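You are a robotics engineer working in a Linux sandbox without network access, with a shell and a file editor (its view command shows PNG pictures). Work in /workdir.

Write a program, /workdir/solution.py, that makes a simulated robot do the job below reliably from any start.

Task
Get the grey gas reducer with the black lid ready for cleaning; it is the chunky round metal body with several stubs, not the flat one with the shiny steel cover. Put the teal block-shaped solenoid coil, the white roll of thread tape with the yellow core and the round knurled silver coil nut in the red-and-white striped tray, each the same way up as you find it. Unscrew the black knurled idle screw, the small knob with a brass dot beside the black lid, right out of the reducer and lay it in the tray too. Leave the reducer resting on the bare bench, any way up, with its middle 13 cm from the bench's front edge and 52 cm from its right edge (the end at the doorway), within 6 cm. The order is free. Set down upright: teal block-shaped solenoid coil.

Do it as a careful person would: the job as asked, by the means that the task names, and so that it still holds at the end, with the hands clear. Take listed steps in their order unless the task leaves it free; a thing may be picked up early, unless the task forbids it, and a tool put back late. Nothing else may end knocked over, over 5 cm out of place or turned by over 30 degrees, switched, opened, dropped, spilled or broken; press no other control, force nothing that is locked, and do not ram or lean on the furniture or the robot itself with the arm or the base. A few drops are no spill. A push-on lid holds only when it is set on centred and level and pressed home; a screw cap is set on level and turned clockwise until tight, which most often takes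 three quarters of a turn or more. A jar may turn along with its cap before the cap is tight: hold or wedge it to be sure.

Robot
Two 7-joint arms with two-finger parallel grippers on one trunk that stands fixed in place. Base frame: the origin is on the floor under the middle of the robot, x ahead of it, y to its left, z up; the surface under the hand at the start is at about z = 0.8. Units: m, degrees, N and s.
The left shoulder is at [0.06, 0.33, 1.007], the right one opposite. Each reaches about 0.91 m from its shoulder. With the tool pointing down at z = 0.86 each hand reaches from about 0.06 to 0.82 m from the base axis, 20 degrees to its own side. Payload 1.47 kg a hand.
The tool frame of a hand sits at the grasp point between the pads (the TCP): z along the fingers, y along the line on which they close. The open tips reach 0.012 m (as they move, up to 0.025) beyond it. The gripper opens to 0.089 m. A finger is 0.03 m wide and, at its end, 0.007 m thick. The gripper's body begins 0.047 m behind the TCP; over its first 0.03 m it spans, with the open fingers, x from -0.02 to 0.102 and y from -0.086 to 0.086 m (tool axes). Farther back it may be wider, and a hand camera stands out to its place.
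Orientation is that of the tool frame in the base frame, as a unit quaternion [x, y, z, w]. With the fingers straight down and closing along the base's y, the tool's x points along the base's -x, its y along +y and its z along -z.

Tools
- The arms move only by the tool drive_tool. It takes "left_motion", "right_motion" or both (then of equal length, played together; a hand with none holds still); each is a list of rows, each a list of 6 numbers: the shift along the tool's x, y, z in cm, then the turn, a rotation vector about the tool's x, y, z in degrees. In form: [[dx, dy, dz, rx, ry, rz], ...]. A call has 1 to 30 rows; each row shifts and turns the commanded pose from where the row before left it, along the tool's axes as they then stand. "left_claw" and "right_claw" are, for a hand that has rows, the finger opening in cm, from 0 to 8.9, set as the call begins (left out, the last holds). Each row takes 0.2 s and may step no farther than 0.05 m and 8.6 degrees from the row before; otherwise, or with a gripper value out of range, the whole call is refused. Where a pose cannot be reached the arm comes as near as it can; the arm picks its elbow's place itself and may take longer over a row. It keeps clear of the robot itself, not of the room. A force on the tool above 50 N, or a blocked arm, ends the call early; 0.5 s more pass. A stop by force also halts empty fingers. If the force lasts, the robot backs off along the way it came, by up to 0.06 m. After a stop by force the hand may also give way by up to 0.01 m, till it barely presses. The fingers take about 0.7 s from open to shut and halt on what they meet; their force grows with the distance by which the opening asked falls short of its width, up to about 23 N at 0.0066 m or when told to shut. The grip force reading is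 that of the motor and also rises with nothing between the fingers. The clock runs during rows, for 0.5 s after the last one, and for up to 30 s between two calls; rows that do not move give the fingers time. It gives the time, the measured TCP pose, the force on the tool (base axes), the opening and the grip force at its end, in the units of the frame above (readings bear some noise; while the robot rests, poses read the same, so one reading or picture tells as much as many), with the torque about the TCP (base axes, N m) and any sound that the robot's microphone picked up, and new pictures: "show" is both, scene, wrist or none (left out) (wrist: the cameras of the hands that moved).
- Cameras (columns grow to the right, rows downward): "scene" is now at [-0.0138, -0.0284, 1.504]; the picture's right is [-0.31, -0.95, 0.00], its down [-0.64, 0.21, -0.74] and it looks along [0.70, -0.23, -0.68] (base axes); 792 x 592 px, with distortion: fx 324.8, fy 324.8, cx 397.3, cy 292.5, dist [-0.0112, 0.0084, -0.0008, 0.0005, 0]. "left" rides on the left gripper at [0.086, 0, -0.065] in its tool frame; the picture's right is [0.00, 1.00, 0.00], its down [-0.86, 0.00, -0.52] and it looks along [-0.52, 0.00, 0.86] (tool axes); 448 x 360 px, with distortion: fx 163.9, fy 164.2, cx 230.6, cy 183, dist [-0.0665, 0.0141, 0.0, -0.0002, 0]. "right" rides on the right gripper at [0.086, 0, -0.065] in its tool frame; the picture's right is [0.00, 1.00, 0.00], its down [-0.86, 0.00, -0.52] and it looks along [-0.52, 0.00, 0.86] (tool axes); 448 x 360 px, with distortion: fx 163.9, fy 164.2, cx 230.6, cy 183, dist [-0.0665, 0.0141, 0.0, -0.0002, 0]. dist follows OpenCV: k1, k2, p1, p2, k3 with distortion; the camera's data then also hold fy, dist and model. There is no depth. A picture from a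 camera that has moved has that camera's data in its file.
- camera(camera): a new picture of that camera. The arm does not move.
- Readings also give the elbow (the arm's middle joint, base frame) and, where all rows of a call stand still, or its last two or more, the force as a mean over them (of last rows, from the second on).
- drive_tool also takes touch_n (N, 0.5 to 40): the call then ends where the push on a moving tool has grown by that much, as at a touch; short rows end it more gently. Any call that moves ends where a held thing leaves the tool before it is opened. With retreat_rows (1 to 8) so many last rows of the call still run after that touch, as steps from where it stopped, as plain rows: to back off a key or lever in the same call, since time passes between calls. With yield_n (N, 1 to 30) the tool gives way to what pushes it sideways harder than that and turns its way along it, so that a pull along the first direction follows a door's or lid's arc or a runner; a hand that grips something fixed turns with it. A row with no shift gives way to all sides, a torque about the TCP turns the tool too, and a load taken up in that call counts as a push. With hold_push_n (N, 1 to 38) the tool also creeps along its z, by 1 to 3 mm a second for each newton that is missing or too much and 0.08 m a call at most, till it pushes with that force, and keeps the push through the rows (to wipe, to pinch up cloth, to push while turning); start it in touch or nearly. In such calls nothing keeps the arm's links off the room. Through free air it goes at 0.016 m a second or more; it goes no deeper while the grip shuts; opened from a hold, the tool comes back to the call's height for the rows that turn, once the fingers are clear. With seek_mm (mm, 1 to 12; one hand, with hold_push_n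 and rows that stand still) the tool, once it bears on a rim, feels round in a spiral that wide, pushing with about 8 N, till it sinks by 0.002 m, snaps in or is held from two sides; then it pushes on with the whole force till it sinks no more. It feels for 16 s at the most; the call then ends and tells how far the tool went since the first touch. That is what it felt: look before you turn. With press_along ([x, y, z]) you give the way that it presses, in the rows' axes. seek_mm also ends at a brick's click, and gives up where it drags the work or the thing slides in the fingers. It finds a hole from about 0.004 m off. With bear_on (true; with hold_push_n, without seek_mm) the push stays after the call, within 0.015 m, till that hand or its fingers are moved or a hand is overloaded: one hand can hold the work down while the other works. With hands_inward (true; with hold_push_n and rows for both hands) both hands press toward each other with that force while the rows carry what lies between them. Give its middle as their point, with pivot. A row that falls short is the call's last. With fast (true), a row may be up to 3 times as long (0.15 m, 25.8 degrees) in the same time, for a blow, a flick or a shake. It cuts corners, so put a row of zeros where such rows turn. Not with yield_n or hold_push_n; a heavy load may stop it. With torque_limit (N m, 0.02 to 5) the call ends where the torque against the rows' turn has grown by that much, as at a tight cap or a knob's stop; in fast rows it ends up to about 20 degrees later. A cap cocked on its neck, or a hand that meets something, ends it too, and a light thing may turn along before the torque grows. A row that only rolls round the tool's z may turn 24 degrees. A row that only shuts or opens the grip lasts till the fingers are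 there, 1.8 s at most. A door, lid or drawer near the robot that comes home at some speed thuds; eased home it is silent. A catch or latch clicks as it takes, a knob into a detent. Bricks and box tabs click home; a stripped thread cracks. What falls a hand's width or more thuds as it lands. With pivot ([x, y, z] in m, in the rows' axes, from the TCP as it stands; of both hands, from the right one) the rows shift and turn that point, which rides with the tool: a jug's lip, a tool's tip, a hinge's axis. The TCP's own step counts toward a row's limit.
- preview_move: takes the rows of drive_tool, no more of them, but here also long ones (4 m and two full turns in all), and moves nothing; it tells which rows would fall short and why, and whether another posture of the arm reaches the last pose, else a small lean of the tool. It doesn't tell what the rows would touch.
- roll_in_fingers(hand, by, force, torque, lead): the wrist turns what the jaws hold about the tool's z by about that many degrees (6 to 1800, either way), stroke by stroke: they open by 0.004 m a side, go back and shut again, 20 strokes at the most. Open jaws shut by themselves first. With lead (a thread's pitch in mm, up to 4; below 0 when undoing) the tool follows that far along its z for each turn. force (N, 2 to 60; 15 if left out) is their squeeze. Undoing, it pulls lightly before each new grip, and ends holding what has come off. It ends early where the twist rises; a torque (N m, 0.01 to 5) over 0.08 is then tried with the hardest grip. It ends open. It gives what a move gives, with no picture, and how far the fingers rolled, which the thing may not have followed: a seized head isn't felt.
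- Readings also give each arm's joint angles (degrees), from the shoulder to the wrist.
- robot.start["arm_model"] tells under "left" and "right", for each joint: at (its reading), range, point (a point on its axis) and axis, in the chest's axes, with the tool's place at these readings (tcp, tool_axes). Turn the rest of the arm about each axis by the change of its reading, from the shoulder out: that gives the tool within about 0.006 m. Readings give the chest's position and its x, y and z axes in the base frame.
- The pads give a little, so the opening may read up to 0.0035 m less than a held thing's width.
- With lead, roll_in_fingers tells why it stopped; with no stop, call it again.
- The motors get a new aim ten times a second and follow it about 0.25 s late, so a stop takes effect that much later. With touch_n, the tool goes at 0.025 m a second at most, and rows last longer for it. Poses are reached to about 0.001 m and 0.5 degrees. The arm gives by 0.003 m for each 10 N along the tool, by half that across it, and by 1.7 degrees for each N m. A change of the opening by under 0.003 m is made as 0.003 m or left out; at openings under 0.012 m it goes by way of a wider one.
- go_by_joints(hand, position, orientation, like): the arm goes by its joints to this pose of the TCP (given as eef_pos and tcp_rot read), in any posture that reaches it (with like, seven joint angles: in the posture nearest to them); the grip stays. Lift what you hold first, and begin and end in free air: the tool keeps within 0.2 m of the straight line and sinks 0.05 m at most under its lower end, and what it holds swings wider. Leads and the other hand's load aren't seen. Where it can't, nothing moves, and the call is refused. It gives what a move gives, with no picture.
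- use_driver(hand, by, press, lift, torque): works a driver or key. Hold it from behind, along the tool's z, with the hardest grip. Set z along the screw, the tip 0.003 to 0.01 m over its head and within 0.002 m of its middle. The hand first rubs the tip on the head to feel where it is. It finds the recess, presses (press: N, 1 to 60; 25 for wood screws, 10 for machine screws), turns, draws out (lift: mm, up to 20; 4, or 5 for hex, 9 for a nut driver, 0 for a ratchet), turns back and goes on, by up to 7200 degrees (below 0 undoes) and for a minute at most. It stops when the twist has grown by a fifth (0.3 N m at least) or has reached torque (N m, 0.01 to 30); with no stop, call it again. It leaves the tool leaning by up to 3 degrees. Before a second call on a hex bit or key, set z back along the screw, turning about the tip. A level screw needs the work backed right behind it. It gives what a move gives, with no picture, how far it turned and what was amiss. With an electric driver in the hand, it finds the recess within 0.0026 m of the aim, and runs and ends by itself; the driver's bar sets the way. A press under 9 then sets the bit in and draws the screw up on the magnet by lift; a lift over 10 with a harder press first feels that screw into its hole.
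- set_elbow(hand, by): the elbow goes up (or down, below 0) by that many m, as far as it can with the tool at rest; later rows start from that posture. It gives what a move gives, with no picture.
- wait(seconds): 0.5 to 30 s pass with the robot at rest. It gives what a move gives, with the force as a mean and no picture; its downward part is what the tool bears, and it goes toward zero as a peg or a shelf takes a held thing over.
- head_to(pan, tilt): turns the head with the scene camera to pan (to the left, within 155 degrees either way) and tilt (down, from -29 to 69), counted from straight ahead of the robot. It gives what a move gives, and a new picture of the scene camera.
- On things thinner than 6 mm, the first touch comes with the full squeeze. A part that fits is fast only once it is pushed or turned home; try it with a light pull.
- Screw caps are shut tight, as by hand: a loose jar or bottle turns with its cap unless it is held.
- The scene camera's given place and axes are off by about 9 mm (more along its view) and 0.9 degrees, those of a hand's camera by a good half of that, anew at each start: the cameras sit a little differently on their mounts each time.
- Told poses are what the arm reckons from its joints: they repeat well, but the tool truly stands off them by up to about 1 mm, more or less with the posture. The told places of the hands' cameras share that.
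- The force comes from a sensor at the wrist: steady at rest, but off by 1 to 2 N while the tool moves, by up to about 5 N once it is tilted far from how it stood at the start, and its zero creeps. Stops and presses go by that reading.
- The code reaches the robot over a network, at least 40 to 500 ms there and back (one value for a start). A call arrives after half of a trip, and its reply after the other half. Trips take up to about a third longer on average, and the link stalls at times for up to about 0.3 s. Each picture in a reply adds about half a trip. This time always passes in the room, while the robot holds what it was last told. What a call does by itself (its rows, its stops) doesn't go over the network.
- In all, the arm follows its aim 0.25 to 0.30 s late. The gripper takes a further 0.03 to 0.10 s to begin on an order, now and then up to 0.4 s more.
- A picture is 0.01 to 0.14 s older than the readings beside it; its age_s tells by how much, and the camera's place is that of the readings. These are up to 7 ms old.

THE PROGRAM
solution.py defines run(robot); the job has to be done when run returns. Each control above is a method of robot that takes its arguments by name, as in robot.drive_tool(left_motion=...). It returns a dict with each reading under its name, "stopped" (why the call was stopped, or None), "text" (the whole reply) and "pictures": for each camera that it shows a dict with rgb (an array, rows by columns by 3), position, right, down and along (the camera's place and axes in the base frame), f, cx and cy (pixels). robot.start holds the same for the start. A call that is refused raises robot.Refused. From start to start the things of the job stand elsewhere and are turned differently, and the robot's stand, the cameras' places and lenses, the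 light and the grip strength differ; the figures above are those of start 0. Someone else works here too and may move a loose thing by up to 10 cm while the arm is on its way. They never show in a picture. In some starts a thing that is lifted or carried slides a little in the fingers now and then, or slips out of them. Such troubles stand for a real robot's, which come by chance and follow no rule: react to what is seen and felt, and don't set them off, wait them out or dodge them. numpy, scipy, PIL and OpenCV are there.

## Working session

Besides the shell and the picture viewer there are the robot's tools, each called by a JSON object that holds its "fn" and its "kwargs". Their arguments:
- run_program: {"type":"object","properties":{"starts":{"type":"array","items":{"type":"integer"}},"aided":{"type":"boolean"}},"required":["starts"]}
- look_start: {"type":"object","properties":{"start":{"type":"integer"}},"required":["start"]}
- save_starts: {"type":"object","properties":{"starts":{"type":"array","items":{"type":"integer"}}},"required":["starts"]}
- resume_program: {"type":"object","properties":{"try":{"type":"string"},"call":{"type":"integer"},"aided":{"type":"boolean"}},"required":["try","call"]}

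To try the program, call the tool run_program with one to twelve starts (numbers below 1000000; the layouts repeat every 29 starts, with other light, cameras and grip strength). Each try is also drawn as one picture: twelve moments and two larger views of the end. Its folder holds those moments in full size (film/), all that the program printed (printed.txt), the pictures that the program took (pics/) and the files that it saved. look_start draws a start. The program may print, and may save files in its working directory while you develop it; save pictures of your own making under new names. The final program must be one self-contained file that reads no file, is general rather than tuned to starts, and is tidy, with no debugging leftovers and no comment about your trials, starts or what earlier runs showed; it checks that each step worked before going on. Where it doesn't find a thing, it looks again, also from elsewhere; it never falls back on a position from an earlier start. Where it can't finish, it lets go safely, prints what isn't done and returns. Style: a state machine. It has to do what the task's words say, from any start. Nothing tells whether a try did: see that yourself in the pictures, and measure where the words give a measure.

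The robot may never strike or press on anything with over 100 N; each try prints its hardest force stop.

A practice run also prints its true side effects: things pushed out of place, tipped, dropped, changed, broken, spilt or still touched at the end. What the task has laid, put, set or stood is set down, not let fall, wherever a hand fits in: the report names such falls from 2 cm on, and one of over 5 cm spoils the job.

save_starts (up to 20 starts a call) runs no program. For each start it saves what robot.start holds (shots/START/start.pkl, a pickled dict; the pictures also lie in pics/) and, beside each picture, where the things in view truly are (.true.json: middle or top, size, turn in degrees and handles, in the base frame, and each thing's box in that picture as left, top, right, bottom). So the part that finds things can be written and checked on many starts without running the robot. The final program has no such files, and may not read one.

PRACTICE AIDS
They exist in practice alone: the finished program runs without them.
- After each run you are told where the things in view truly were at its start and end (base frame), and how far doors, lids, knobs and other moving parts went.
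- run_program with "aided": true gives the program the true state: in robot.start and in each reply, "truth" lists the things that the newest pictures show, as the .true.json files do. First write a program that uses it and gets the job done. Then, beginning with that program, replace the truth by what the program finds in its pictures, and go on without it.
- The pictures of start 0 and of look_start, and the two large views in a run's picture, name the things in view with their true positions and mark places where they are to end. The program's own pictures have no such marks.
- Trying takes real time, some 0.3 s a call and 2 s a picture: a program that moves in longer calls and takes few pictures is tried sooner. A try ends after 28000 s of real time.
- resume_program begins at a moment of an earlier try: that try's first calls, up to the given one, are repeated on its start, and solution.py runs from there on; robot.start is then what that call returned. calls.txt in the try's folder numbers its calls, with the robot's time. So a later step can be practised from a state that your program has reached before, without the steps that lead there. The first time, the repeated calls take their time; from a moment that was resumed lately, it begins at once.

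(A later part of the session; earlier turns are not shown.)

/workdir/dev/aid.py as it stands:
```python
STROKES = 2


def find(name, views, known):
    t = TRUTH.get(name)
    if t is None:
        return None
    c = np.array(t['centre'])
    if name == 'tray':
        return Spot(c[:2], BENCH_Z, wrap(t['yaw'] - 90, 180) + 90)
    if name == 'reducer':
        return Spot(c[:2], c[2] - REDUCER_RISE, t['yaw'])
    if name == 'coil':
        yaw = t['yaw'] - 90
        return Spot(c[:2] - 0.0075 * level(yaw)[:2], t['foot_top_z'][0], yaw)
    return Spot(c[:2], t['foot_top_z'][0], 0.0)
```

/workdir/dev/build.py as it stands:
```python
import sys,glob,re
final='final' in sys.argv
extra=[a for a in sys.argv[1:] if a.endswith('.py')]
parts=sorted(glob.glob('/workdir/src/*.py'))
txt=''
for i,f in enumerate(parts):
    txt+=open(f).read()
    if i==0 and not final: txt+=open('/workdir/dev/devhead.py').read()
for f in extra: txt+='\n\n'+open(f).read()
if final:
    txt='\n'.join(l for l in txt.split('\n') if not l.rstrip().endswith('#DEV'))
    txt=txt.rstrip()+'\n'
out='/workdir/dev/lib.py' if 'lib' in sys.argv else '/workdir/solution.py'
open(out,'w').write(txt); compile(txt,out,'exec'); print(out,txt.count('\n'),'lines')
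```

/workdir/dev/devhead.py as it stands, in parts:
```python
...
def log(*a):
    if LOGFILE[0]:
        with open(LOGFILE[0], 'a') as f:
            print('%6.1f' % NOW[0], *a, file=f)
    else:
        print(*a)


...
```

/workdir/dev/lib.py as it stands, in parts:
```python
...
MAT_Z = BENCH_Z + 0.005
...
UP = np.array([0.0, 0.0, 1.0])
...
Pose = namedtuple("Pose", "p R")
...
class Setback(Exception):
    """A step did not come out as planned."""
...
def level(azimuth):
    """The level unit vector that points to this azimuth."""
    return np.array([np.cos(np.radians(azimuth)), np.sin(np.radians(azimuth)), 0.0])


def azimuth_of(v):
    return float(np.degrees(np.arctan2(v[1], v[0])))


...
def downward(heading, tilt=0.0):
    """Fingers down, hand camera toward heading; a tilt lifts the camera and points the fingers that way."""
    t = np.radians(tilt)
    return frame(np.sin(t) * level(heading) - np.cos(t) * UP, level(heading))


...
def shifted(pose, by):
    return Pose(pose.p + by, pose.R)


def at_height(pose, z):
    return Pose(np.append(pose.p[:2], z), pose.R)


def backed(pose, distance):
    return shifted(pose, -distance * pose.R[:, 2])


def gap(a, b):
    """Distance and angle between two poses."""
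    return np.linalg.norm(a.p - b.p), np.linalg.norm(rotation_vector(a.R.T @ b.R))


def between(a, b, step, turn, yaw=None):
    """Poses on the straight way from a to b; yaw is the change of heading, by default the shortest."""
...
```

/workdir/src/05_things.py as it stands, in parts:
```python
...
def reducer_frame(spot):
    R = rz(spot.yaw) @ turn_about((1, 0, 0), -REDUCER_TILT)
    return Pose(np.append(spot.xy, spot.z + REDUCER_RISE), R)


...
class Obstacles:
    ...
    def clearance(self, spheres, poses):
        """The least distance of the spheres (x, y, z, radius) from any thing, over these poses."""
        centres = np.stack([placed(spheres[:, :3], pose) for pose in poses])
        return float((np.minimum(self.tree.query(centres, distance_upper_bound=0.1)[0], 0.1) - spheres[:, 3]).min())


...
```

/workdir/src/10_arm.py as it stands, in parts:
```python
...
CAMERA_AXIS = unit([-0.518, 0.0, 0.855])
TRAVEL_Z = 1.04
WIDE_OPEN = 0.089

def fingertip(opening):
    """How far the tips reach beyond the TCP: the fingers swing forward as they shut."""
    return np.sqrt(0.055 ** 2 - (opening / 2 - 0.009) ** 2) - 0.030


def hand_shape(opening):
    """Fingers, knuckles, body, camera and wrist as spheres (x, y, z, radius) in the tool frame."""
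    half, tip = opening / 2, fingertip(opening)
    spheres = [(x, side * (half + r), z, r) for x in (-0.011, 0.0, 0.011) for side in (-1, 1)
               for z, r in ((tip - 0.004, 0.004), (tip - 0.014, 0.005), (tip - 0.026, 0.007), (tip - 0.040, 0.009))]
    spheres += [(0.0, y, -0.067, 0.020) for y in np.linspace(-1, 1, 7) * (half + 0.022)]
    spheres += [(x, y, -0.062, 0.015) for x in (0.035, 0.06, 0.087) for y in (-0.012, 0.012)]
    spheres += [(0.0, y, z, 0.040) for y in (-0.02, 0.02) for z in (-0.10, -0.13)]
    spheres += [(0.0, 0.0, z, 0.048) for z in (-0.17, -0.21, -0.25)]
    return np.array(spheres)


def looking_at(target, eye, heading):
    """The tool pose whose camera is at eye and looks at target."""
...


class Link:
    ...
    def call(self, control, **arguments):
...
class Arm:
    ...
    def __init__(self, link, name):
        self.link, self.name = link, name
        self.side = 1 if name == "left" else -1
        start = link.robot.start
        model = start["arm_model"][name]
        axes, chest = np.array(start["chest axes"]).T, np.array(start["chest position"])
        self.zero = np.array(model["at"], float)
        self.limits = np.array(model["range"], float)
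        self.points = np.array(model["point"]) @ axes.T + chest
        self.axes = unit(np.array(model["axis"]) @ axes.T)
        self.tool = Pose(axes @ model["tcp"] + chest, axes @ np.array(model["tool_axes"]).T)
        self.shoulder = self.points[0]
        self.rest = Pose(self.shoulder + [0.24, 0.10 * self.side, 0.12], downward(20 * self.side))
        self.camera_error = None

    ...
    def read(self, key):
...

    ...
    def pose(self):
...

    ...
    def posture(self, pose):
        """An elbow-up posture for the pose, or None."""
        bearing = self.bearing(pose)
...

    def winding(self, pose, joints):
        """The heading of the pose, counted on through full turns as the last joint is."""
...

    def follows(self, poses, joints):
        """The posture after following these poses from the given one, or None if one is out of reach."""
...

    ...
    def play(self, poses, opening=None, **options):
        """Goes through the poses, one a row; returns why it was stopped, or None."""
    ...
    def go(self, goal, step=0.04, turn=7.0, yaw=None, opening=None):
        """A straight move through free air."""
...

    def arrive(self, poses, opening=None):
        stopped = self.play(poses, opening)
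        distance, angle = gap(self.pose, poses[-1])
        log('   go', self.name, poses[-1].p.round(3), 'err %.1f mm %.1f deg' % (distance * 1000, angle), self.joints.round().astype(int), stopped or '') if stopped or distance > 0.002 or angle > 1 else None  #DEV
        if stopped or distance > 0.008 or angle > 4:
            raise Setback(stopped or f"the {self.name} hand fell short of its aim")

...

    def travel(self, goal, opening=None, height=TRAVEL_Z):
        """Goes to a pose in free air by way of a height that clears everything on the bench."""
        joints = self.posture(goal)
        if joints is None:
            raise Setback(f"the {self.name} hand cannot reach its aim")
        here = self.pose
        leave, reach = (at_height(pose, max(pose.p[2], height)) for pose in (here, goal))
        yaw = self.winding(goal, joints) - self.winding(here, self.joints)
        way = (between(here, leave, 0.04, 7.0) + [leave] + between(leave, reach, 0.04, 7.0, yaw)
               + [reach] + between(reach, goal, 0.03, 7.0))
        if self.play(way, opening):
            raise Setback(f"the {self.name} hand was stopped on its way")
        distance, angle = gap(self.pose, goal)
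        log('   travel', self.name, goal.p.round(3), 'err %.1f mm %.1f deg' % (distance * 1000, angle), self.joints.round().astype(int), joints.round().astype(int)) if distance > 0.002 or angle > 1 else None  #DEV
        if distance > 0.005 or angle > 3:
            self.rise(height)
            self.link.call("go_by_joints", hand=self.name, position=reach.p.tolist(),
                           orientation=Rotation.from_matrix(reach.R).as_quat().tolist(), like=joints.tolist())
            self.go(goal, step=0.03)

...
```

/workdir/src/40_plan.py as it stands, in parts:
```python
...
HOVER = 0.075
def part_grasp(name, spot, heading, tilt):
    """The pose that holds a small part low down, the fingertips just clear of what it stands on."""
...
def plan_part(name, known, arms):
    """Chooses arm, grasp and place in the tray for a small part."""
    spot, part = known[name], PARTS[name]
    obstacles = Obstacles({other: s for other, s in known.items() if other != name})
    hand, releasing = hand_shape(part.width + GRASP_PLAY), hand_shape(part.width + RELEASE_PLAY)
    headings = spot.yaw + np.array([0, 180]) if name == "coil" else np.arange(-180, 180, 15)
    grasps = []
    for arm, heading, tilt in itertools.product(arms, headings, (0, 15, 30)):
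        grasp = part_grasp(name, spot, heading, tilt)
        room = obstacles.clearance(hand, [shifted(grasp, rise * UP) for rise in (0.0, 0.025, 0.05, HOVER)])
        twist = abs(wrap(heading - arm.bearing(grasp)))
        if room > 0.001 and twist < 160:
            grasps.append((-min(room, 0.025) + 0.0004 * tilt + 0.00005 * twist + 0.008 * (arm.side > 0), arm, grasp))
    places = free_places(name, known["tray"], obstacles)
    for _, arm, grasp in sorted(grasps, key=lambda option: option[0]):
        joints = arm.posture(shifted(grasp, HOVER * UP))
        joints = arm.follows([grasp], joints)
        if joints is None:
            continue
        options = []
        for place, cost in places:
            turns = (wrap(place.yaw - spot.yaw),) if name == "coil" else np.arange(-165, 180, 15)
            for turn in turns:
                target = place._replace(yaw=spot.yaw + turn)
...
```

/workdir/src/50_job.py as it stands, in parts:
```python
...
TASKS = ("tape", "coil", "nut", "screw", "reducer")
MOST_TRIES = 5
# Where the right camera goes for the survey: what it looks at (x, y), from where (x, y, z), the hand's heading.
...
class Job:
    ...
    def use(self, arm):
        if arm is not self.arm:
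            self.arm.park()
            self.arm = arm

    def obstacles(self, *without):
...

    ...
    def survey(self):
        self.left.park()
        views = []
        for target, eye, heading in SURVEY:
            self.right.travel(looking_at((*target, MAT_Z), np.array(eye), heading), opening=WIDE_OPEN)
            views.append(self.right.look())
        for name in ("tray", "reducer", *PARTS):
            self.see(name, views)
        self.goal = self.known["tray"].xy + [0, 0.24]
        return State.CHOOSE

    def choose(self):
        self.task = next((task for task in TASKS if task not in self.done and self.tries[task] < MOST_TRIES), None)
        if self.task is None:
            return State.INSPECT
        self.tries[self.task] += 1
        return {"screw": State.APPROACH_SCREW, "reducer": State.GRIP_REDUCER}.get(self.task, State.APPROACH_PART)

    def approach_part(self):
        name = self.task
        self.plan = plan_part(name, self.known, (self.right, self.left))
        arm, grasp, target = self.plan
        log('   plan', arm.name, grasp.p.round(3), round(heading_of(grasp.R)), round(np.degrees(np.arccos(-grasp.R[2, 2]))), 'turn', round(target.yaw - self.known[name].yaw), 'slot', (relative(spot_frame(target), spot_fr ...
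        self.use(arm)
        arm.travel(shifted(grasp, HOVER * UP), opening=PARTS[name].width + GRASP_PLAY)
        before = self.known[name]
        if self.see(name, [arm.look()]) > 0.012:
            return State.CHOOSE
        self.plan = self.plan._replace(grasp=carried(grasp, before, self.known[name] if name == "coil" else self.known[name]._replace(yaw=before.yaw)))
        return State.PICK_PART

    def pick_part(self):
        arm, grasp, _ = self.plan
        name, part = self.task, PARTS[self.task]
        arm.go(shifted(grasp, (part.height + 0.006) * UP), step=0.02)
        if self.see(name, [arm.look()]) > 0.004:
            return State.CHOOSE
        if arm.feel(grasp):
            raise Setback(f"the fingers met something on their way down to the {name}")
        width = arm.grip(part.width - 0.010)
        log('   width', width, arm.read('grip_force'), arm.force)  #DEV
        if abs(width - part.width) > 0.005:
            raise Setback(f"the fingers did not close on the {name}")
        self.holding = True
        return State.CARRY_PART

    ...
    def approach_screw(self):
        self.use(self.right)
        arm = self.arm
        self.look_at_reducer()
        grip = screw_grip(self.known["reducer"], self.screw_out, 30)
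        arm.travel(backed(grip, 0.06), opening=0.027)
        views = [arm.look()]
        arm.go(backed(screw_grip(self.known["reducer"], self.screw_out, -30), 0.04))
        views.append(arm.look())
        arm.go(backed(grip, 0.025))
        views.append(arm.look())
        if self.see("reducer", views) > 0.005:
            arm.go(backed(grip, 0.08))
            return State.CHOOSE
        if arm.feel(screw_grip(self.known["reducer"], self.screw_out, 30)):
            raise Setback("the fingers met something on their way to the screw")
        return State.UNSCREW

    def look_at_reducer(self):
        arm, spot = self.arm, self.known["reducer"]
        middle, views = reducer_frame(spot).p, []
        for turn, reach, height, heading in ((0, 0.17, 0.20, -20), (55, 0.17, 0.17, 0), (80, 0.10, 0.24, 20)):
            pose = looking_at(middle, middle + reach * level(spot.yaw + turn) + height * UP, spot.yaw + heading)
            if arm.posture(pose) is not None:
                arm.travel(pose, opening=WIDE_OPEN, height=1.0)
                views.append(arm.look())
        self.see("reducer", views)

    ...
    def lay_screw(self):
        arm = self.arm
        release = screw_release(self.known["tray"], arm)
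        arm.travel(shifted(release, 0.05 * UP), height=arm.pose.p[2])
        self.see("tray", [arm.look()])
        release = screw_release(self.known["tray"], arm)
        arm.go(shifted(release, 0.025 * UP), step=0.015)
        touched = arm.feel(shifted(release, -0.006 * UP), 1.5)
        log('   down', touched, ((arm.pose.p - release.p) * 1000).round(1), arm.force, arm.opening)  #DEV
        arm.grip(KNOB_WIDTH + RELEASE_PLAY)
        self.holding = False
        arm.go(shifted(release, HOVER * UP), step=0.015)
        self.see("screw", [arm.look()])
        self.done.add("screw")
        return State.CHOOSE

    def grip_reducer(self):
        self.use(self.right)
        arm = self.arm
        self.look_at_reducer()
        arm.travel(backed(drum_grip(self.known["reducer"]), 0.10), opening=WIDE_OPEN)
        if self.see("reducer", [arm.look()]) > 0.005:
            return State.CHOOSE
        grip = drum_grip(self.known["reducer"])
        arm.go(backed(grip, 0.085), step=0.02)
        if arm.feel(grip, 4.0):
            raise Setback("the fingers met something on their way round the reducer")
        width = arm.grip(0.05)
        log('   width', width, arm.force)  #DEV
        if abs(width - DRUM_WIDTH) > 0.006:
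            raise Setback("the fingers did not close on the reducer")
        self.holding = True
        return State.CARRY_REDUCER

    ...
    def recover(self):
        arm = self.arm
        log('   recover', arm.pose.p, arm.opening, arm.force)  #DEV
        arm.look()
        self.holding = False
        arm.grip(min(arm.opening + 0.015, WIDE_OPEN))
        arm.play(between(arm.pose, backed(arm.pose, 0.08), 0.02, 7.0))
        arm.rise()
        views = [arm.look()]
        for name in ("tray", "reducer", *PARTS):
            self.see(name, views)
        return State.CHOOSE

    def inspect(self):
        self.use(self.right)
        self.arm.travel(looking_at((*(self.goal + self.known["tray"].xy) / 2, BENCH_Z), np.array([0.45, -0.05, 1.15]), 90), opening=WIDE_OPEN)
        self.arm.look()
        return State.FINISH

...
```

View /workdir/dev/m.png

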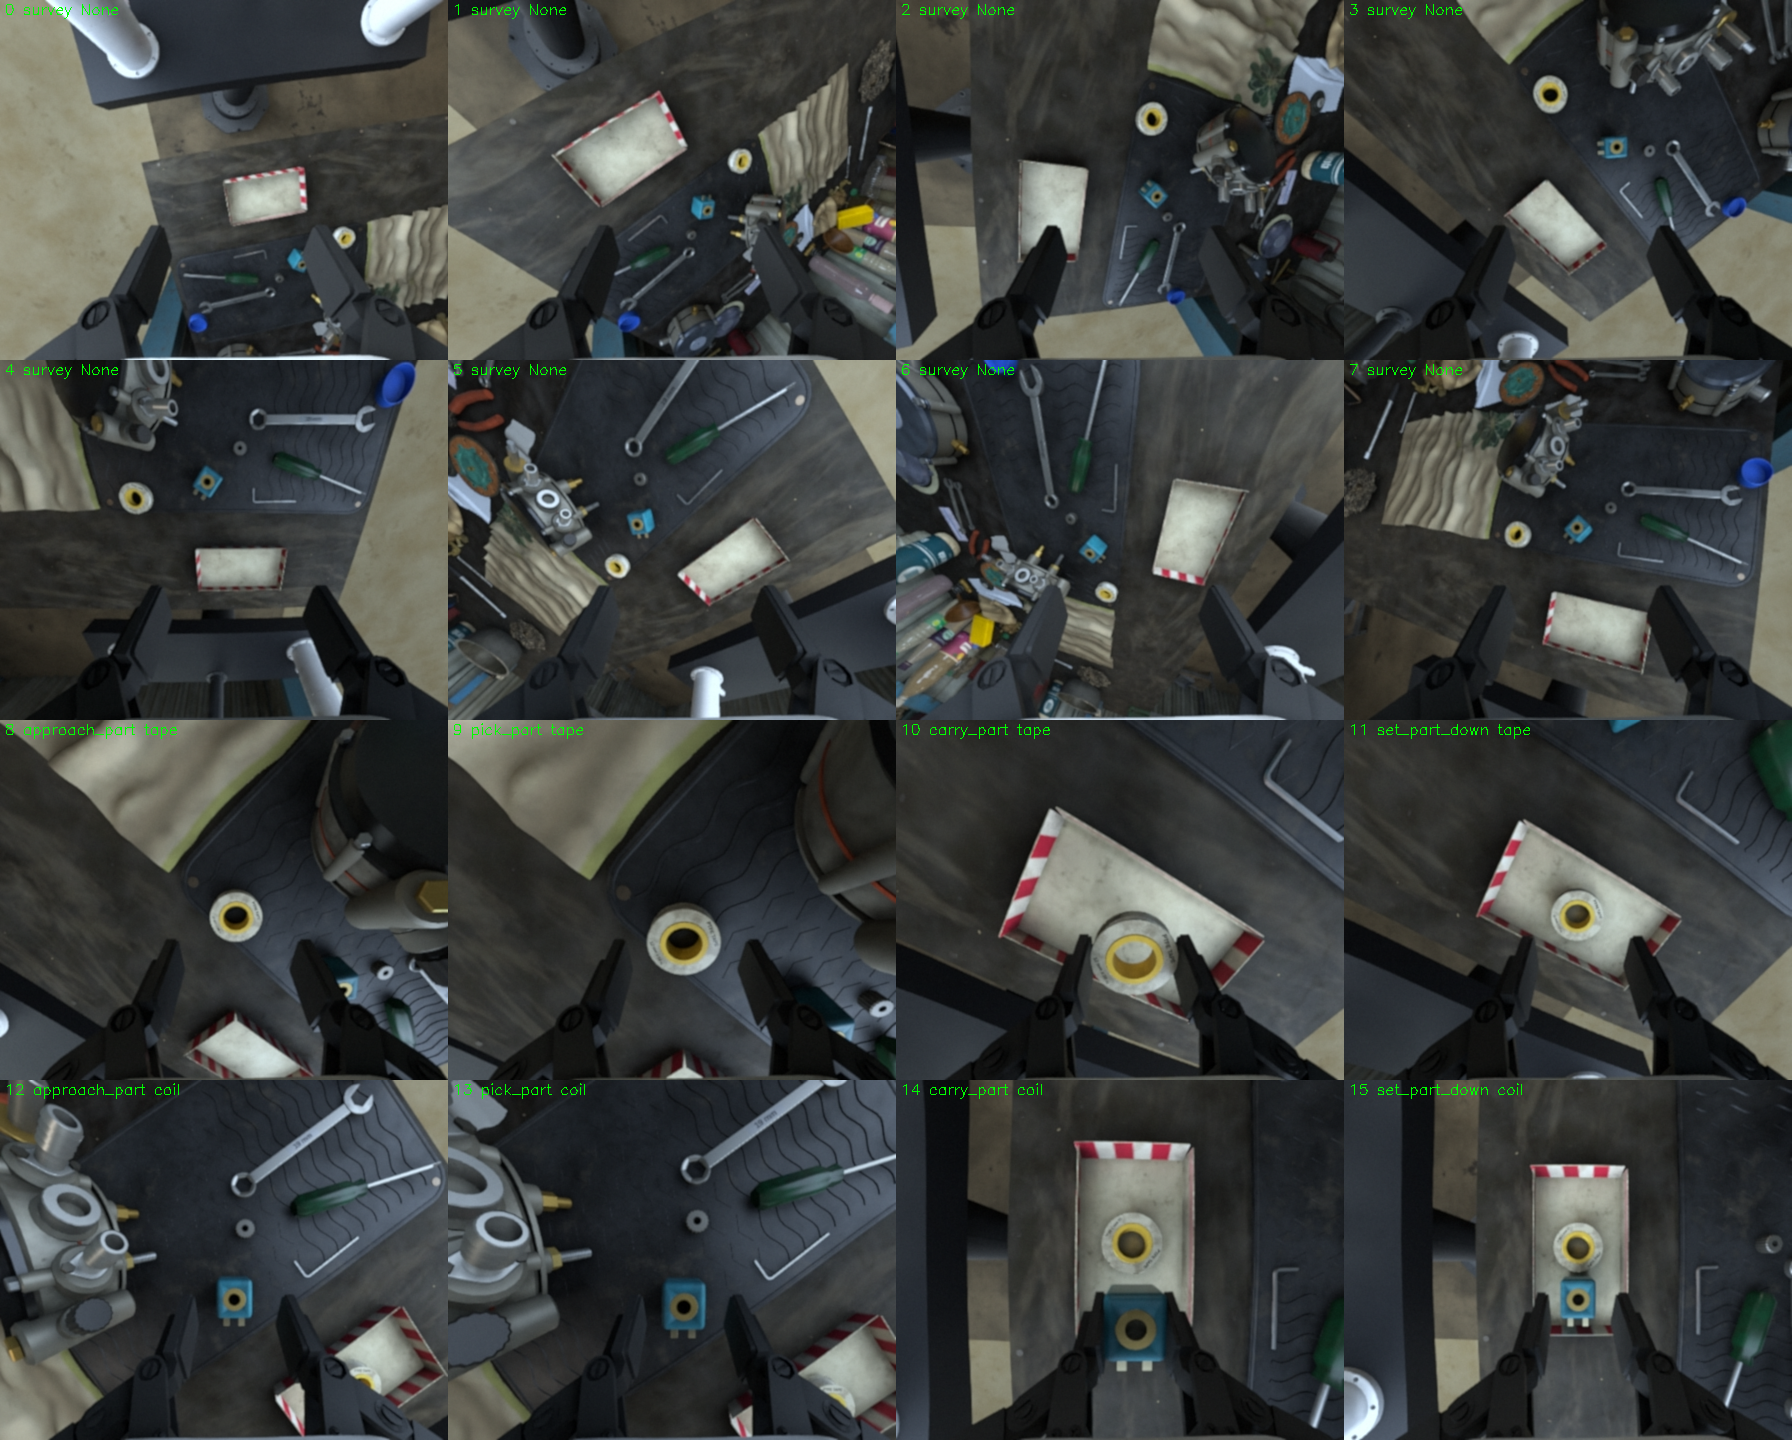

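```bash
cd /workdir; python3 - <<'E'
import re
s=open('src/10_arm.py').read()
a=s.index("    def travel(self, goal")
s=s[:a]+'''    def within_reach(self, pose):
        """The pose, drawn in toward the shoulder as far as it takes to reach it."""
        inward = -level(azimuth_of(pose.p - self.shoulder))
        drawn = (shifted(pose, distance * inward) for distance in np.arange(0.0, 0.3, 0.04))
        return next((near for near in drawn if self.posture(near) is not None), pose)

    def route(self, goal, obstacles, shape):
        """The lowest way to the goal that the arm can follow with room to spare round the hand."""
        here, joints = self.pose, self.posture(goal)
        if joints is None:
            raise Setback(f"the {self.name} hand cannot reach its aim")
        yaw = self.winding(goal, joints) - self.winding(here, self.joints)
        wanted = min(0.035, obstacles.clearance(shape, [here, goal]) - 0.002)
        ways = []
        for rise in (None, 0.0, 0.04, 0.08, 0.13, 0.19):
            if rise is None:
                way = between(here, goal, 0.035, 7.0, yaw)
            else:
                height = max(here.p[2], goal.p[2]) + rise
                leave, reach = (self.within_reach(at_height(pose, height)) for pose in (here, goal))
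                way = (between(here, leave, 0.03, 7.0) + [leave] + between(leave, reach, 0.035, 7.0, yaw)
                       + [reach] + between(reach, goal, 0.03, 7.0))
            ways.append((obstacles.clearance(shape, way), way))
            if ways[-1][0] >= wanted and self.follows(way[1::2], self.joints) is not None:
                return way
        for room, way in sorted(ways, key=lambda option: -option[0]):
            if room > 0.004 and self.follows(way[1::2], self.joints) is not None:
                return way
        raise Setback(f"the {self.name} hand has no free way to its aim")

    def travel(self, goal, obstacles, opening=None, load=np.zeros((0, 4))):
        """Goes to a pose in free air, round the things that are known."""
        shape = np.vstack([hand_shape(max(self.opening, opening or 0.0)), load])
        self.arrive(self.route(goal, obstacles, shape), opening)

    def jump(self, goal):
        """Goes by the joints from one pose high above the bench to another, ending with the elbow up."""
        joints = self.posture(goal)
        if joints is None:
            raise Setback(f"the {self.name} hand cannot reach its aim")
        stopped = self.link.call("go_by_joints", hand=self.name, position=goal.p.tolist(), like=joints.tolist(),
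                                 orientation=Rotation.from_matrix(goal.R).as_quat().tolist())["stopped"]
        log('   jump', self.joints.round(), joints.round(), gap(self.pose, goal)) if abs(self.joints - joints).max() > 25 or gap(self.pose, goal)[0] > 0.003 else None  #DEV
        if stopped:
            raise Setback(stopped)

    def unwind(self, obstacles, always=False):
        """Brings the elbow back up if the shoulder has wound itself toward its limits."""
        if always or max(abs(self.joints[0]), abs(self.joints[2])) > 100:
            log('   unwind', self.joints.round())  #DEV
            self.play(self.route(self.ready, obstacles, hand_shape(self.opening)))
            self.jump(self.ready)

    def park(self, obstacles):
        if gap(self.pose, self.rest)[0] > 0.02:
            self.unwind(obstacles)
            self.travel(self.rest, obstacles)

'''
s=s.replace('''        self.rest = Pose(self.shoulder + [0.24, 0.10 * self.side, 0.12], downward(20 * self.side))
''','''        self.ready = Pose(self.shoulder + 0.45 * level(-25 * self.side) + 0.06 * UP, downward(-25 * self.side))
        self.rest = Pose(self.shoulder + 0.45 * level(35 * self.side) + 0.09 * UP, downward(35 * self.side))
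''').replace("TRAVEL_Z = 1.04\n","")
s=s.replace("stopped or '') if stopped or distance > 0.002","stopped or (self.link.reading['text'][:300] if distance > 0.006 else '')) if stopped or distance > 0.002")
s=s.replace("    half, tip = opening / 2, fingertip(opening)\n","    half, tip = min(opening, WIDE_OPEN) / 2, fingertip(min(opening, WIDE_OPEN))\n")
open('src/10_arm.py','w').write(s)

s=open('src/40_plan.py').read()
s=s.replace("(0, 15, 30)","(0, 15, 30, 45)")
s=s.replace("""        grasp = part_grasp(name, spot, heading, tilt)
        room = obstacles.clearance(hand, [shifted(grasp, rise * UP) for rise in (0.0, 0.025, 0.05, HOVER)])""","""        grasp = part_grasp(name, spot, heading, tilt)
        room = obstacles.clearance(hand, [backed(grasp, back) for back in (0.0, 0.025, 0.05, HOVER)]
                                   + [shifted(grasp, 0.03 * UP)])""")
s=s.replace("joints = arm.posture(shifted(grasp, HOVER * UP))","joints = arm.posture(backed(grasp, HOVER))")
open('src/40_plan.py','w').write(s)

s=open('src/50_job.py').read()
s=s.replace("self.arm.park()","self.arm.park(self.obstacles())")
s=s.replace("        self.left.park()\n","        self.left.jump(self.left.rest)\n")
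s=s.replace("self.right.travel(looking_at((*target, MAT_Z), np.array(eye), heading), opening=WIDE_OPEN)","self.right.jump(looking_at((*target, MAT_Z), np.array(eye), heading))")
s=s.replace("arm.travel(shifted(grasp, HOVER * UP), opening=","arm.unwind(self.obstacles())\n        arm.travel(backed(grasp, HOVER), self.obstacles(), opening=")
s=s.replace("arm.go(shifted(grasp, (part.height + 0.006) * UP), step=0.02)","arm.go(backed(grasp, part.height + 0.010), step=0.02)")
s=s.replace("arm.travel(backed(grip, 0.06), opening=0.027)","arm.travel(backed(grip, 0.06), self.obstacles(), opening=0.027)")
s=s.replace("arm.travel(pose, opening=WIDE_OPEN, height=1.0)","arm.travel(pose, self.obstacles(), opening=WIDE_OPEN)")
s=s.replace("        middle, views = reducer_frame(spot).p, []\n","        middle, views = reducer_frame(spot).p, []\n        arm.unwind(self.obstacles())\n")
s=s.replace("arm.travel(shifted(release, 0.05 * UP), height=arm.pose.p[2])","arm.travel(shifted(release, 0.05 * UP), self.obstacles(), load=np.array([[0, 0, 0.035, 0.013]]))")
s=s.replace("0.10), opening=WIDE_OPEN)","0.10), self.obstacles(), opening=WIDE_OPEN)")
s=s.replace("90), opening=WIDE_OPEN)","90), self.obstacles(), opening=WIDE_OPEN)")
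s=s.replace("""        arm.play(between(arm.pose, backed(arm.pose, 0.08), 0.02, 7.0))
        arm.rise()
""","""        arm.play(between(arm.pose, backed(arm.pose, 0.08), 0.02, 7.0))
""")
s=s.replace("""        self.task = next((task for task in TASKS if task not in self.done and self.tries[task] < MOST_TRIES), None)
""","""        self.task = min((task for task in TASKS if task not in self.done and self.tries[task] < MOST_TRIES), key=lambda t: self.tries[t] // 3, default=None)
""").replace("MOST_TRIES = 5","MOST_TRIES = 6")
open('src/50_job.py','w').write(s)
E
sed -i 's/^STROKES = 2/STROKES = 90/' dev/aid.py; python3 dev/build.py dev/aid.py; cat > dev/logs.py <<'E'
import sys,glob,re
run=sys.argv[1]; pat=re.compile(sys.argv[2] if len(sys.argv)>2 else 'SETBACK|SOUND')
for f in sorted(glob.glob(f'runs/{run}*/log.txt'),key=lambda f:(f.split('_')[0],int(re.search(r'start(\d+)',f)[1]))):
    print('==',f.split('/')[1])
    for l in open(f):
        if pat.search(l): print(l.rstrip()[:int(sys.argv[3]) if len(sys.argv)>3 else 150])
E
```

```text
/workdir/solution.py 985 lines
```

{"fn": "run_program", "kwargs": {"starts": [0,1,2,3,4,5,6,7], "aided": true}}

```text
start 0: the program ran to its end; ended at 496 s after 234 calls; force stops 0; side effects: none; picture: runs/014_start0/film.png
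truly, at the start (base frame, m): teal solenoid coil middle [0.595, -0.002, 0.825], turned -125.0 degrees; striped card tray top [0.41, -0.07, 0.802], turned -90.0 degrees; thread tape spool middle [0.575, 0.105, 0.813], turned -152.0 degrees; knurled coil nut middle [0.655, -0.06, 0.811], turned -90.0 degrees; black-lidded gas reducer middle [0.733, 0.082, 0.857], turned 168.0 degrees; bench front strip top [0.41, 0.28, 0.8], turned -90.0 degrees; striped card tray middle [0.41, -0.07, 0.81], turned -90.0 degrees; black knurled idle screw middle [0.657, 0.069, 0.912], turned 168.0 degrees; hex key middle [0.575, -0.131, 0.807], turned -88.0 degrees
truly, at the end (base frame, m): teal solenoid coil middle [0.41, -0.127, 0.824], turned 0.0 degrees; striped card tray top [0.41, -0.07, 0.802], turned -90.0 degrees; thread tape spool middle [0.41, -0.069, 0.812], turned -152.0 degrees; knurled coil nut middle [0.396, -0.013, 0.81], turned 180.0 degrees; black-lidded gas reducer middle [0.412, 0.171, 0.852], turned -159.0 degrees; bench front strip top [0.41, 0.28, 0.8], turned -90.0 degrees; cotton waste wad middle [0.622, 0.758, 0.82]; floral cloth middle [0.718, 0.428, 0.804], its own corners [[0.534, 0.634, 0.801], [0.549, 0.22, 0.801], [0.893, 0.22, 0.801], [0.877, 0.644, 0.801]], 84% lying open
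truly, parts that move: pliers jaw turns from 0 (shut) to 32 (open) degrees: 0 at the start, 0 to 0 on the way, 0 at the end

start 1: the program ran to its end; ended at 543 s after 237 calls; force stops 0; side effects: none; picture: runs/014_start1/film.png
truly, at the start (base frame, m): teal solenoid coil middle [0.645, -0.002, 0.825], turned -125.0 degrees; striped card tray top [0.46, -0.07, 0.802], turned -90.0 degrees; thread tape spool middle [0.62, 0.134, 0.813], turned -114.0 degrees; knurled coil nut middle [0.705, -0.06, 0.811], turned -90.0 degrees; black-lidded gas reducer middle [0.783, 0.082, 0.857], turned 168.0 degrees; bench front strip top [0.46, 0.28, 0.8], turned -90.0 degrees; striped card tray middle [0.46, -0.07, 0.81], turned -90.0 degrees; hex key middle [0.625, -0.131, 0.807], turned -88.0 degrees; green screwdriver middle [0.662, -0.216, 0.817], turned -107.0 degrees
truly, at the end (base frame, m): teal solenoid coil middle [0.46, -0.124, 0.824], turned 0.0 degrees; striped card tray top [0.46, -0.07, 0.802], turned -90.0 degrees; thread tape spool middle [0.46, -0.069, 0.812], turned -129.0 degrees; knurled coil nut middle [0.446, -0.011, 0.81], turned -89.0 degrees; black-lidded gas reducer middle [0.461, 0.171, 0.852], turned -161.0 degrees; bench front strip top [0.46, 0.28, 0.8], turned -90.0 degrees; cotton waste wad middle [0.672, 0.758, 0.82]
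truly, parts that move: pliers jaw turns from 0 (shut) to 32 (open) degrees: 0 at the start, 0 to 0 on the way, 0 at the end

start 2: the program ran to its end; ended at 664 s after 294 calls; force stops 0; side effects: none; picture: runs/014_start2/film.png
truly, at the start (base frame, m): teal solenoid coil middle [0.595, -0.052, 0.825], turned -125.0 degrees; striped card tray top [0.41, -0.12, 0.802], turned -90.0 degrees; thread tape spool middle [0.572, 0.027, 0.813], turned 75.0 degrees; knurled coil nut middle [0.655, -0.11, 0.811], turned -90.0 degrees; black-lidded gas reducer middle [0.733, 0.032, 0.857], turned 168.0 degrees; bench front strip top [0.41, 0.23, 0.8], turned -90.0 degrees; striped card tray middle [0.41, -0.12, 0.81], turned -90.0 degrees; hex key middle [0.575, -0.181, 0.807], turned -88.0 degrees; black knurled idle screw middle [0.657, 0.019, 0.912], turned 168.0 degrees; green screwdriver middle [0.612, -0.266, 0.817], turned -107.0 degrees
truly, at the end (base frame, m): teal solenoid coil middle [0.411, -0.175, 0.824], turned 0.0 degrees; striped card tray top [0.41, -0.12, 0.802], turned -90.0 degrees; thread tape spool middle [0.411, -0.117, 0.812], turned 90.0 degrees; knurled coil nut middle [0.396, -0.061, 0.81], turned 180.0 degrees; black-lidded gas reducer middle [0.431, 0.107, 0.852], turned -178.0 degrees; bench front strip top [0.41, 0.23, 0.8], turned -90.0 degrees; cotton waste wad middle [0.622, 0.708, 0.82]
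truly, parts that move: pliers jaw turns from 0 (shut) to 32 (open) degrees: 0 at the start, 0 to 0 on the way, 0 at the end

start 3: the program ran to its end; ended at 497 s after 231 calls; force stops 0; side effects: none; picture: runs/014_start3/film.png
truly, at the start (base frame, m): teal solenoid coil middle [0.645, -0.052, 0.825], turned -125.0 degrees; striped card tray top [0.46, -0.12, 0.802], turned -90.0 degrees; thread tape spool middle [0.627, 0.063, 0.813], turned 78.0 degrees; knurled coil nut middle [0.705, -0.11, 0.811], turned -90.0 degrees; black-lidded gas reducer middle [0.783, 0.032, 0.857], turned 168.0 degrees; bench front strip top [0.46, 0.23, 0.8], turned -90.0 degrees; striped card tray middle [0.46, -0.12, 0.81], turned -90.0 degrees; hex key middle [0.625, -0.181, 0.807], turned -88.0 degrees; black knurled idle screw middle [0.707, 0.019, 0.912], turned 168.0 degrees
truly, at the end (base frame, m): teal solenoid coil middle [0.46, -0.175, 0.824], turned 0.0 degrees; striped card tray top [0.46, -0.12, 0.802], turned -90.0 degrees; thread tape spool middle [0.461, -0.118, 0.812], turned 78.0 degrees; knurled coil nut middle [0.446, -0.062, 0.81], turned 180.0 degrees; black-lidded gas reducer middle [0.463, 0.12, 0.852], turned -161.0 degrees; bench front strip top [0.46, 0.23, 0.8], turned -90.0 degrees; cotton waste wad middle [0.672, 0.708, 0.82]
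truly, parts that move: pliers jaw turns from 0 (shut) to 32 (open) degrees: 0 at the start, 0 to 0 on the way, 0 at the end

start 4: the program ran to its end; ended at 674 s after 274 calls; force stops 0; side effects: none; picture: runs/014_start4/film.png
truly, at the start (base frame, m): teal solenoid coil middle [0.595, -0.052, 0.825], turned -125.0 degrees; striped card tray top [0.41, -0.12, 0.802], turned -90.0 degrees; thread tape spool middle [0.567, 0.086, 0.813], turned 172.0 degrees; knurled coil nut middle [0.655, -0.11, 0.811], turned -90.0 degrees; black-lidded gas reducer middle [0.733, 0.032, 0.857], turned 168.0 degrees; bench front strip top [0.41, 0.23, 0.8], turned -90.0 degrees; striped card tray middle [0.41, -0.12, 0.81], turned -90.0 degrees; hex key middle [0.575, -0.181, 0.807], turned -88.0 degrees; green screwdriver middle [0.612, -0.266, 0.817], turned -107.0 degrees; black knurled idle screw middle [0.657, 0.019, 0.912], turned 168.0 degrees; 19 mm spanner middle [0.705, -0.238, 0.809], turned -87.0 degrees
truly, at the end (base frame, m): teal solenoid coil middle [0.41, -0.174, 0.824], turned 0.0 degrees; striped card tray top [0.41, -0.12, 0.802], turned -90.0 degrees; thread tape spool middle [0.411, -0.118, 0.812], turned -158.0 degrees; knurled coil nut middle [0.396, -0.061, 0.81], turned -180.0 degrees; black-lidded gas reducer middle [0.411, 0.12, 0.852], turned -161.0 degrees; bench front strip top [0.41, 0.23, 0.8], turned -90.0 degrees; cotton waste wad middle [0.622, 0.708, 0.82]
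truly, parts that move: pliers jaw turns from 0 (shut) to 32 (open) degrees: 0 at the start, 0 to 0 on the way, 0 at the end

start 5: the program ran to its end; ended at 651 s after 249 calls; force stops 0; side effects: none; picture: runs/014_start5/film.png
truly, at the start (base frame, m): teal solenoid coil middle [0.595, -0.102, 0.825], turned -125.0 degrees; striped card tray top [0.41, -0.17, 0.802], turned -90.0 degrees; thread tape spool middle [0.571, 0.049, 0.813], turned -84.0 degrees; knurled coil nut middle [0.655, -0.16, 0.811], turned -90.0 degrees; black-lidded gas reducer middle [0.733, -0.018, 0.857], turned 168.0 degrees; bench front strip top [0.41, 0.18, 0.8], turned -90.0 degrees; striped card tray middle [0.41, -0.17, 0.81], turned -90.0 degrees; black knurled idle screw middle [0.657, -0.031, 0.912], turned 168.0 degrees; hex key middle [0.575, -0.231, 0.807], turned -88.0 degrees; green screwdriver middle [0.612, -0.316, 0.817], turned -107.0 degrees
truly, at the end (base frame, m): teal solenoid coil middle [0.41, -0.224, 0.824], turned 0.0 degrees; striped card tray top [0.41, -0.17, 0.802], turned -90.0 degrees; thread tape spool middle [0.41, -0.169, 0.812], turned -52.0 degrees; knurled coil nut middle [0.394, -0.113, 0.81], turned 180.0 degrees; black-lidded gas reducer middle [0.412, 0.069, 0.852], turned -161.0 degrees; bench front strip top [0.41, 0.18, 0.8], turned -90.0 degrees; cotton waste wad middle [0.622, 0.658, 0.82]
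truly, parts that move: pliers jaw turns from 0 (shut) to 32 (open) degrees: 0 at the start, 0 to 0 on the way, 0 at the end

start 6: the program ran to its end; ended at 556 s after 239 calls; force stops 0; side effects: none; picture: runs/014_start6/film.png
truly, at the start (base frame, m): teal solenoid coil middle [0.545, -0.102, 0.825], turned -125.0 degrees; striped card tray top [0.36, -0.17, 0.802], turned -90.0 degrees; thread tape spool middle [0.524, 0.076, 0.813], turned 95.0 degrees; knurled coil nut middle [0.605, -0.16, 0.811], turned -90.0 degrees; black-lidded gas reducer middle [0.683, -0.018, 0.857], turned 168.0 degrees; bench front strip top [0.36, 0.18, 0.8], turned -90.0 degrees; striped card tray middle [0.36, -0.17, 0.81], turned -90.0 degrees; black knurled idle screw middle [0.607, -0.031, 0.912], turned 168.0 degrees; hex key middle [0.525, -0.231, 0.807], turned -88.0 degrees; green screwdriver middle [0.562, -0.316, 0.817], turned -107.0 degrees; 19 mm spanner middle [0.655, -0.288, 0.809], turned -87.0 degrees
truly, at the end (base frame, m): teal solenoid coil middle [0.361, -0.225, 0.824], turned 0.0 degrees; striped card tray top [0.36, -0.17, 0.802], turned -90.0 degrees; thread tape spool middle [0.36, -0.168, 0.812], turned 99.0 degrees; knurled coil nut middle [0.346, -0.111, 0.81], turned -180.0 degrees; black-lidded gas reducer middle [0.364, 0.069, 0.852], turned -162.0 degrees; bench front strip top [0.36, 0.18, 0.8], turned -90.0 degrees; cotton waste wad middle [0.572, 0.658, 0.82]; probe rod middle [0.734, 0.675, 0.806], slid to -0.0 (shut -0.085, open 0.0); blue jar lid middle [0.705, -0.412, 0.813], turned -90.0 degrees; green screwdriver middle [0.562, -0.316, 0.817], turned -107.0 degrees
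truly, parts that move: probe rod slides from -85 (shut) to 0 (open) mm: -0 at the start, -0 to -0 on the way, -0 at the end; pliers jaw turns from 0 (shut) to 32 (open) degrees: 0 at the start, 0 to 0 on the way, 0 at the end

start 7: the program ran to its end; ended at 627 s after 256 calls; force stops 0; side effects: none; picture: runs/014_start7/film.png
truly, at the start (base frame, m): teal solenoid coil middle [0.595, -0.052, 0.825], turned -125.0 degrees; striped card tray top [0.41, -0.12, 0.802], turned -90.0 degrees; thread tape spool middle [0.57, 0.122, 0.813], turned -63.0 degrees; knurled coil nut middle [0.655, -0.11, 0.811], turned -90.0 degrees; black-lidded gas reducer middle [0.733, 0.032, 0.857], turned 168.0 degrees; bench front strip top [0.41, 0.23, 0.8], turned -90.0 degrees; striped card tray middle [0.41, -0.12, 0.81], turned -90.0 degrees; hex key middle [0.575, -0.181, 0.807], turned -88.0 degrees; black knurled idle screw middle [0.657, 0.019, 0.912], turned 168.0 degrees; green screwdriver middle [0.612, -0.266, 0.817], turned -107.0 degrees
truly, at the end (base frame, m): teal solenoid coil middle [0.411, -0.174, 0.824], turned 0.0 degrees; striped card tray top [0.41, -0.12, 0.802], turned -90.0 degrees; thread tape spool middle [0.41, -0.117, 0.812], turned -63.0 degrees; knurled coil nut middle [0.396, -0.063, 0.81], turned -180.0 degrees; black-lidded gas reducer middle [0.41, 0.12, 0.852], turned -161.0 degrees; bench front strip top [0.41, 0.23, 0.8], turned -90.0 degrees; cotton waste wad middle [0.622, 0.708, 0.82]
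truly, parts that move: pliers jaw turns from 0 (shut) to 32 (open) degrees: 0 at the start, 0 to 0 on the way, 0 at the end
```

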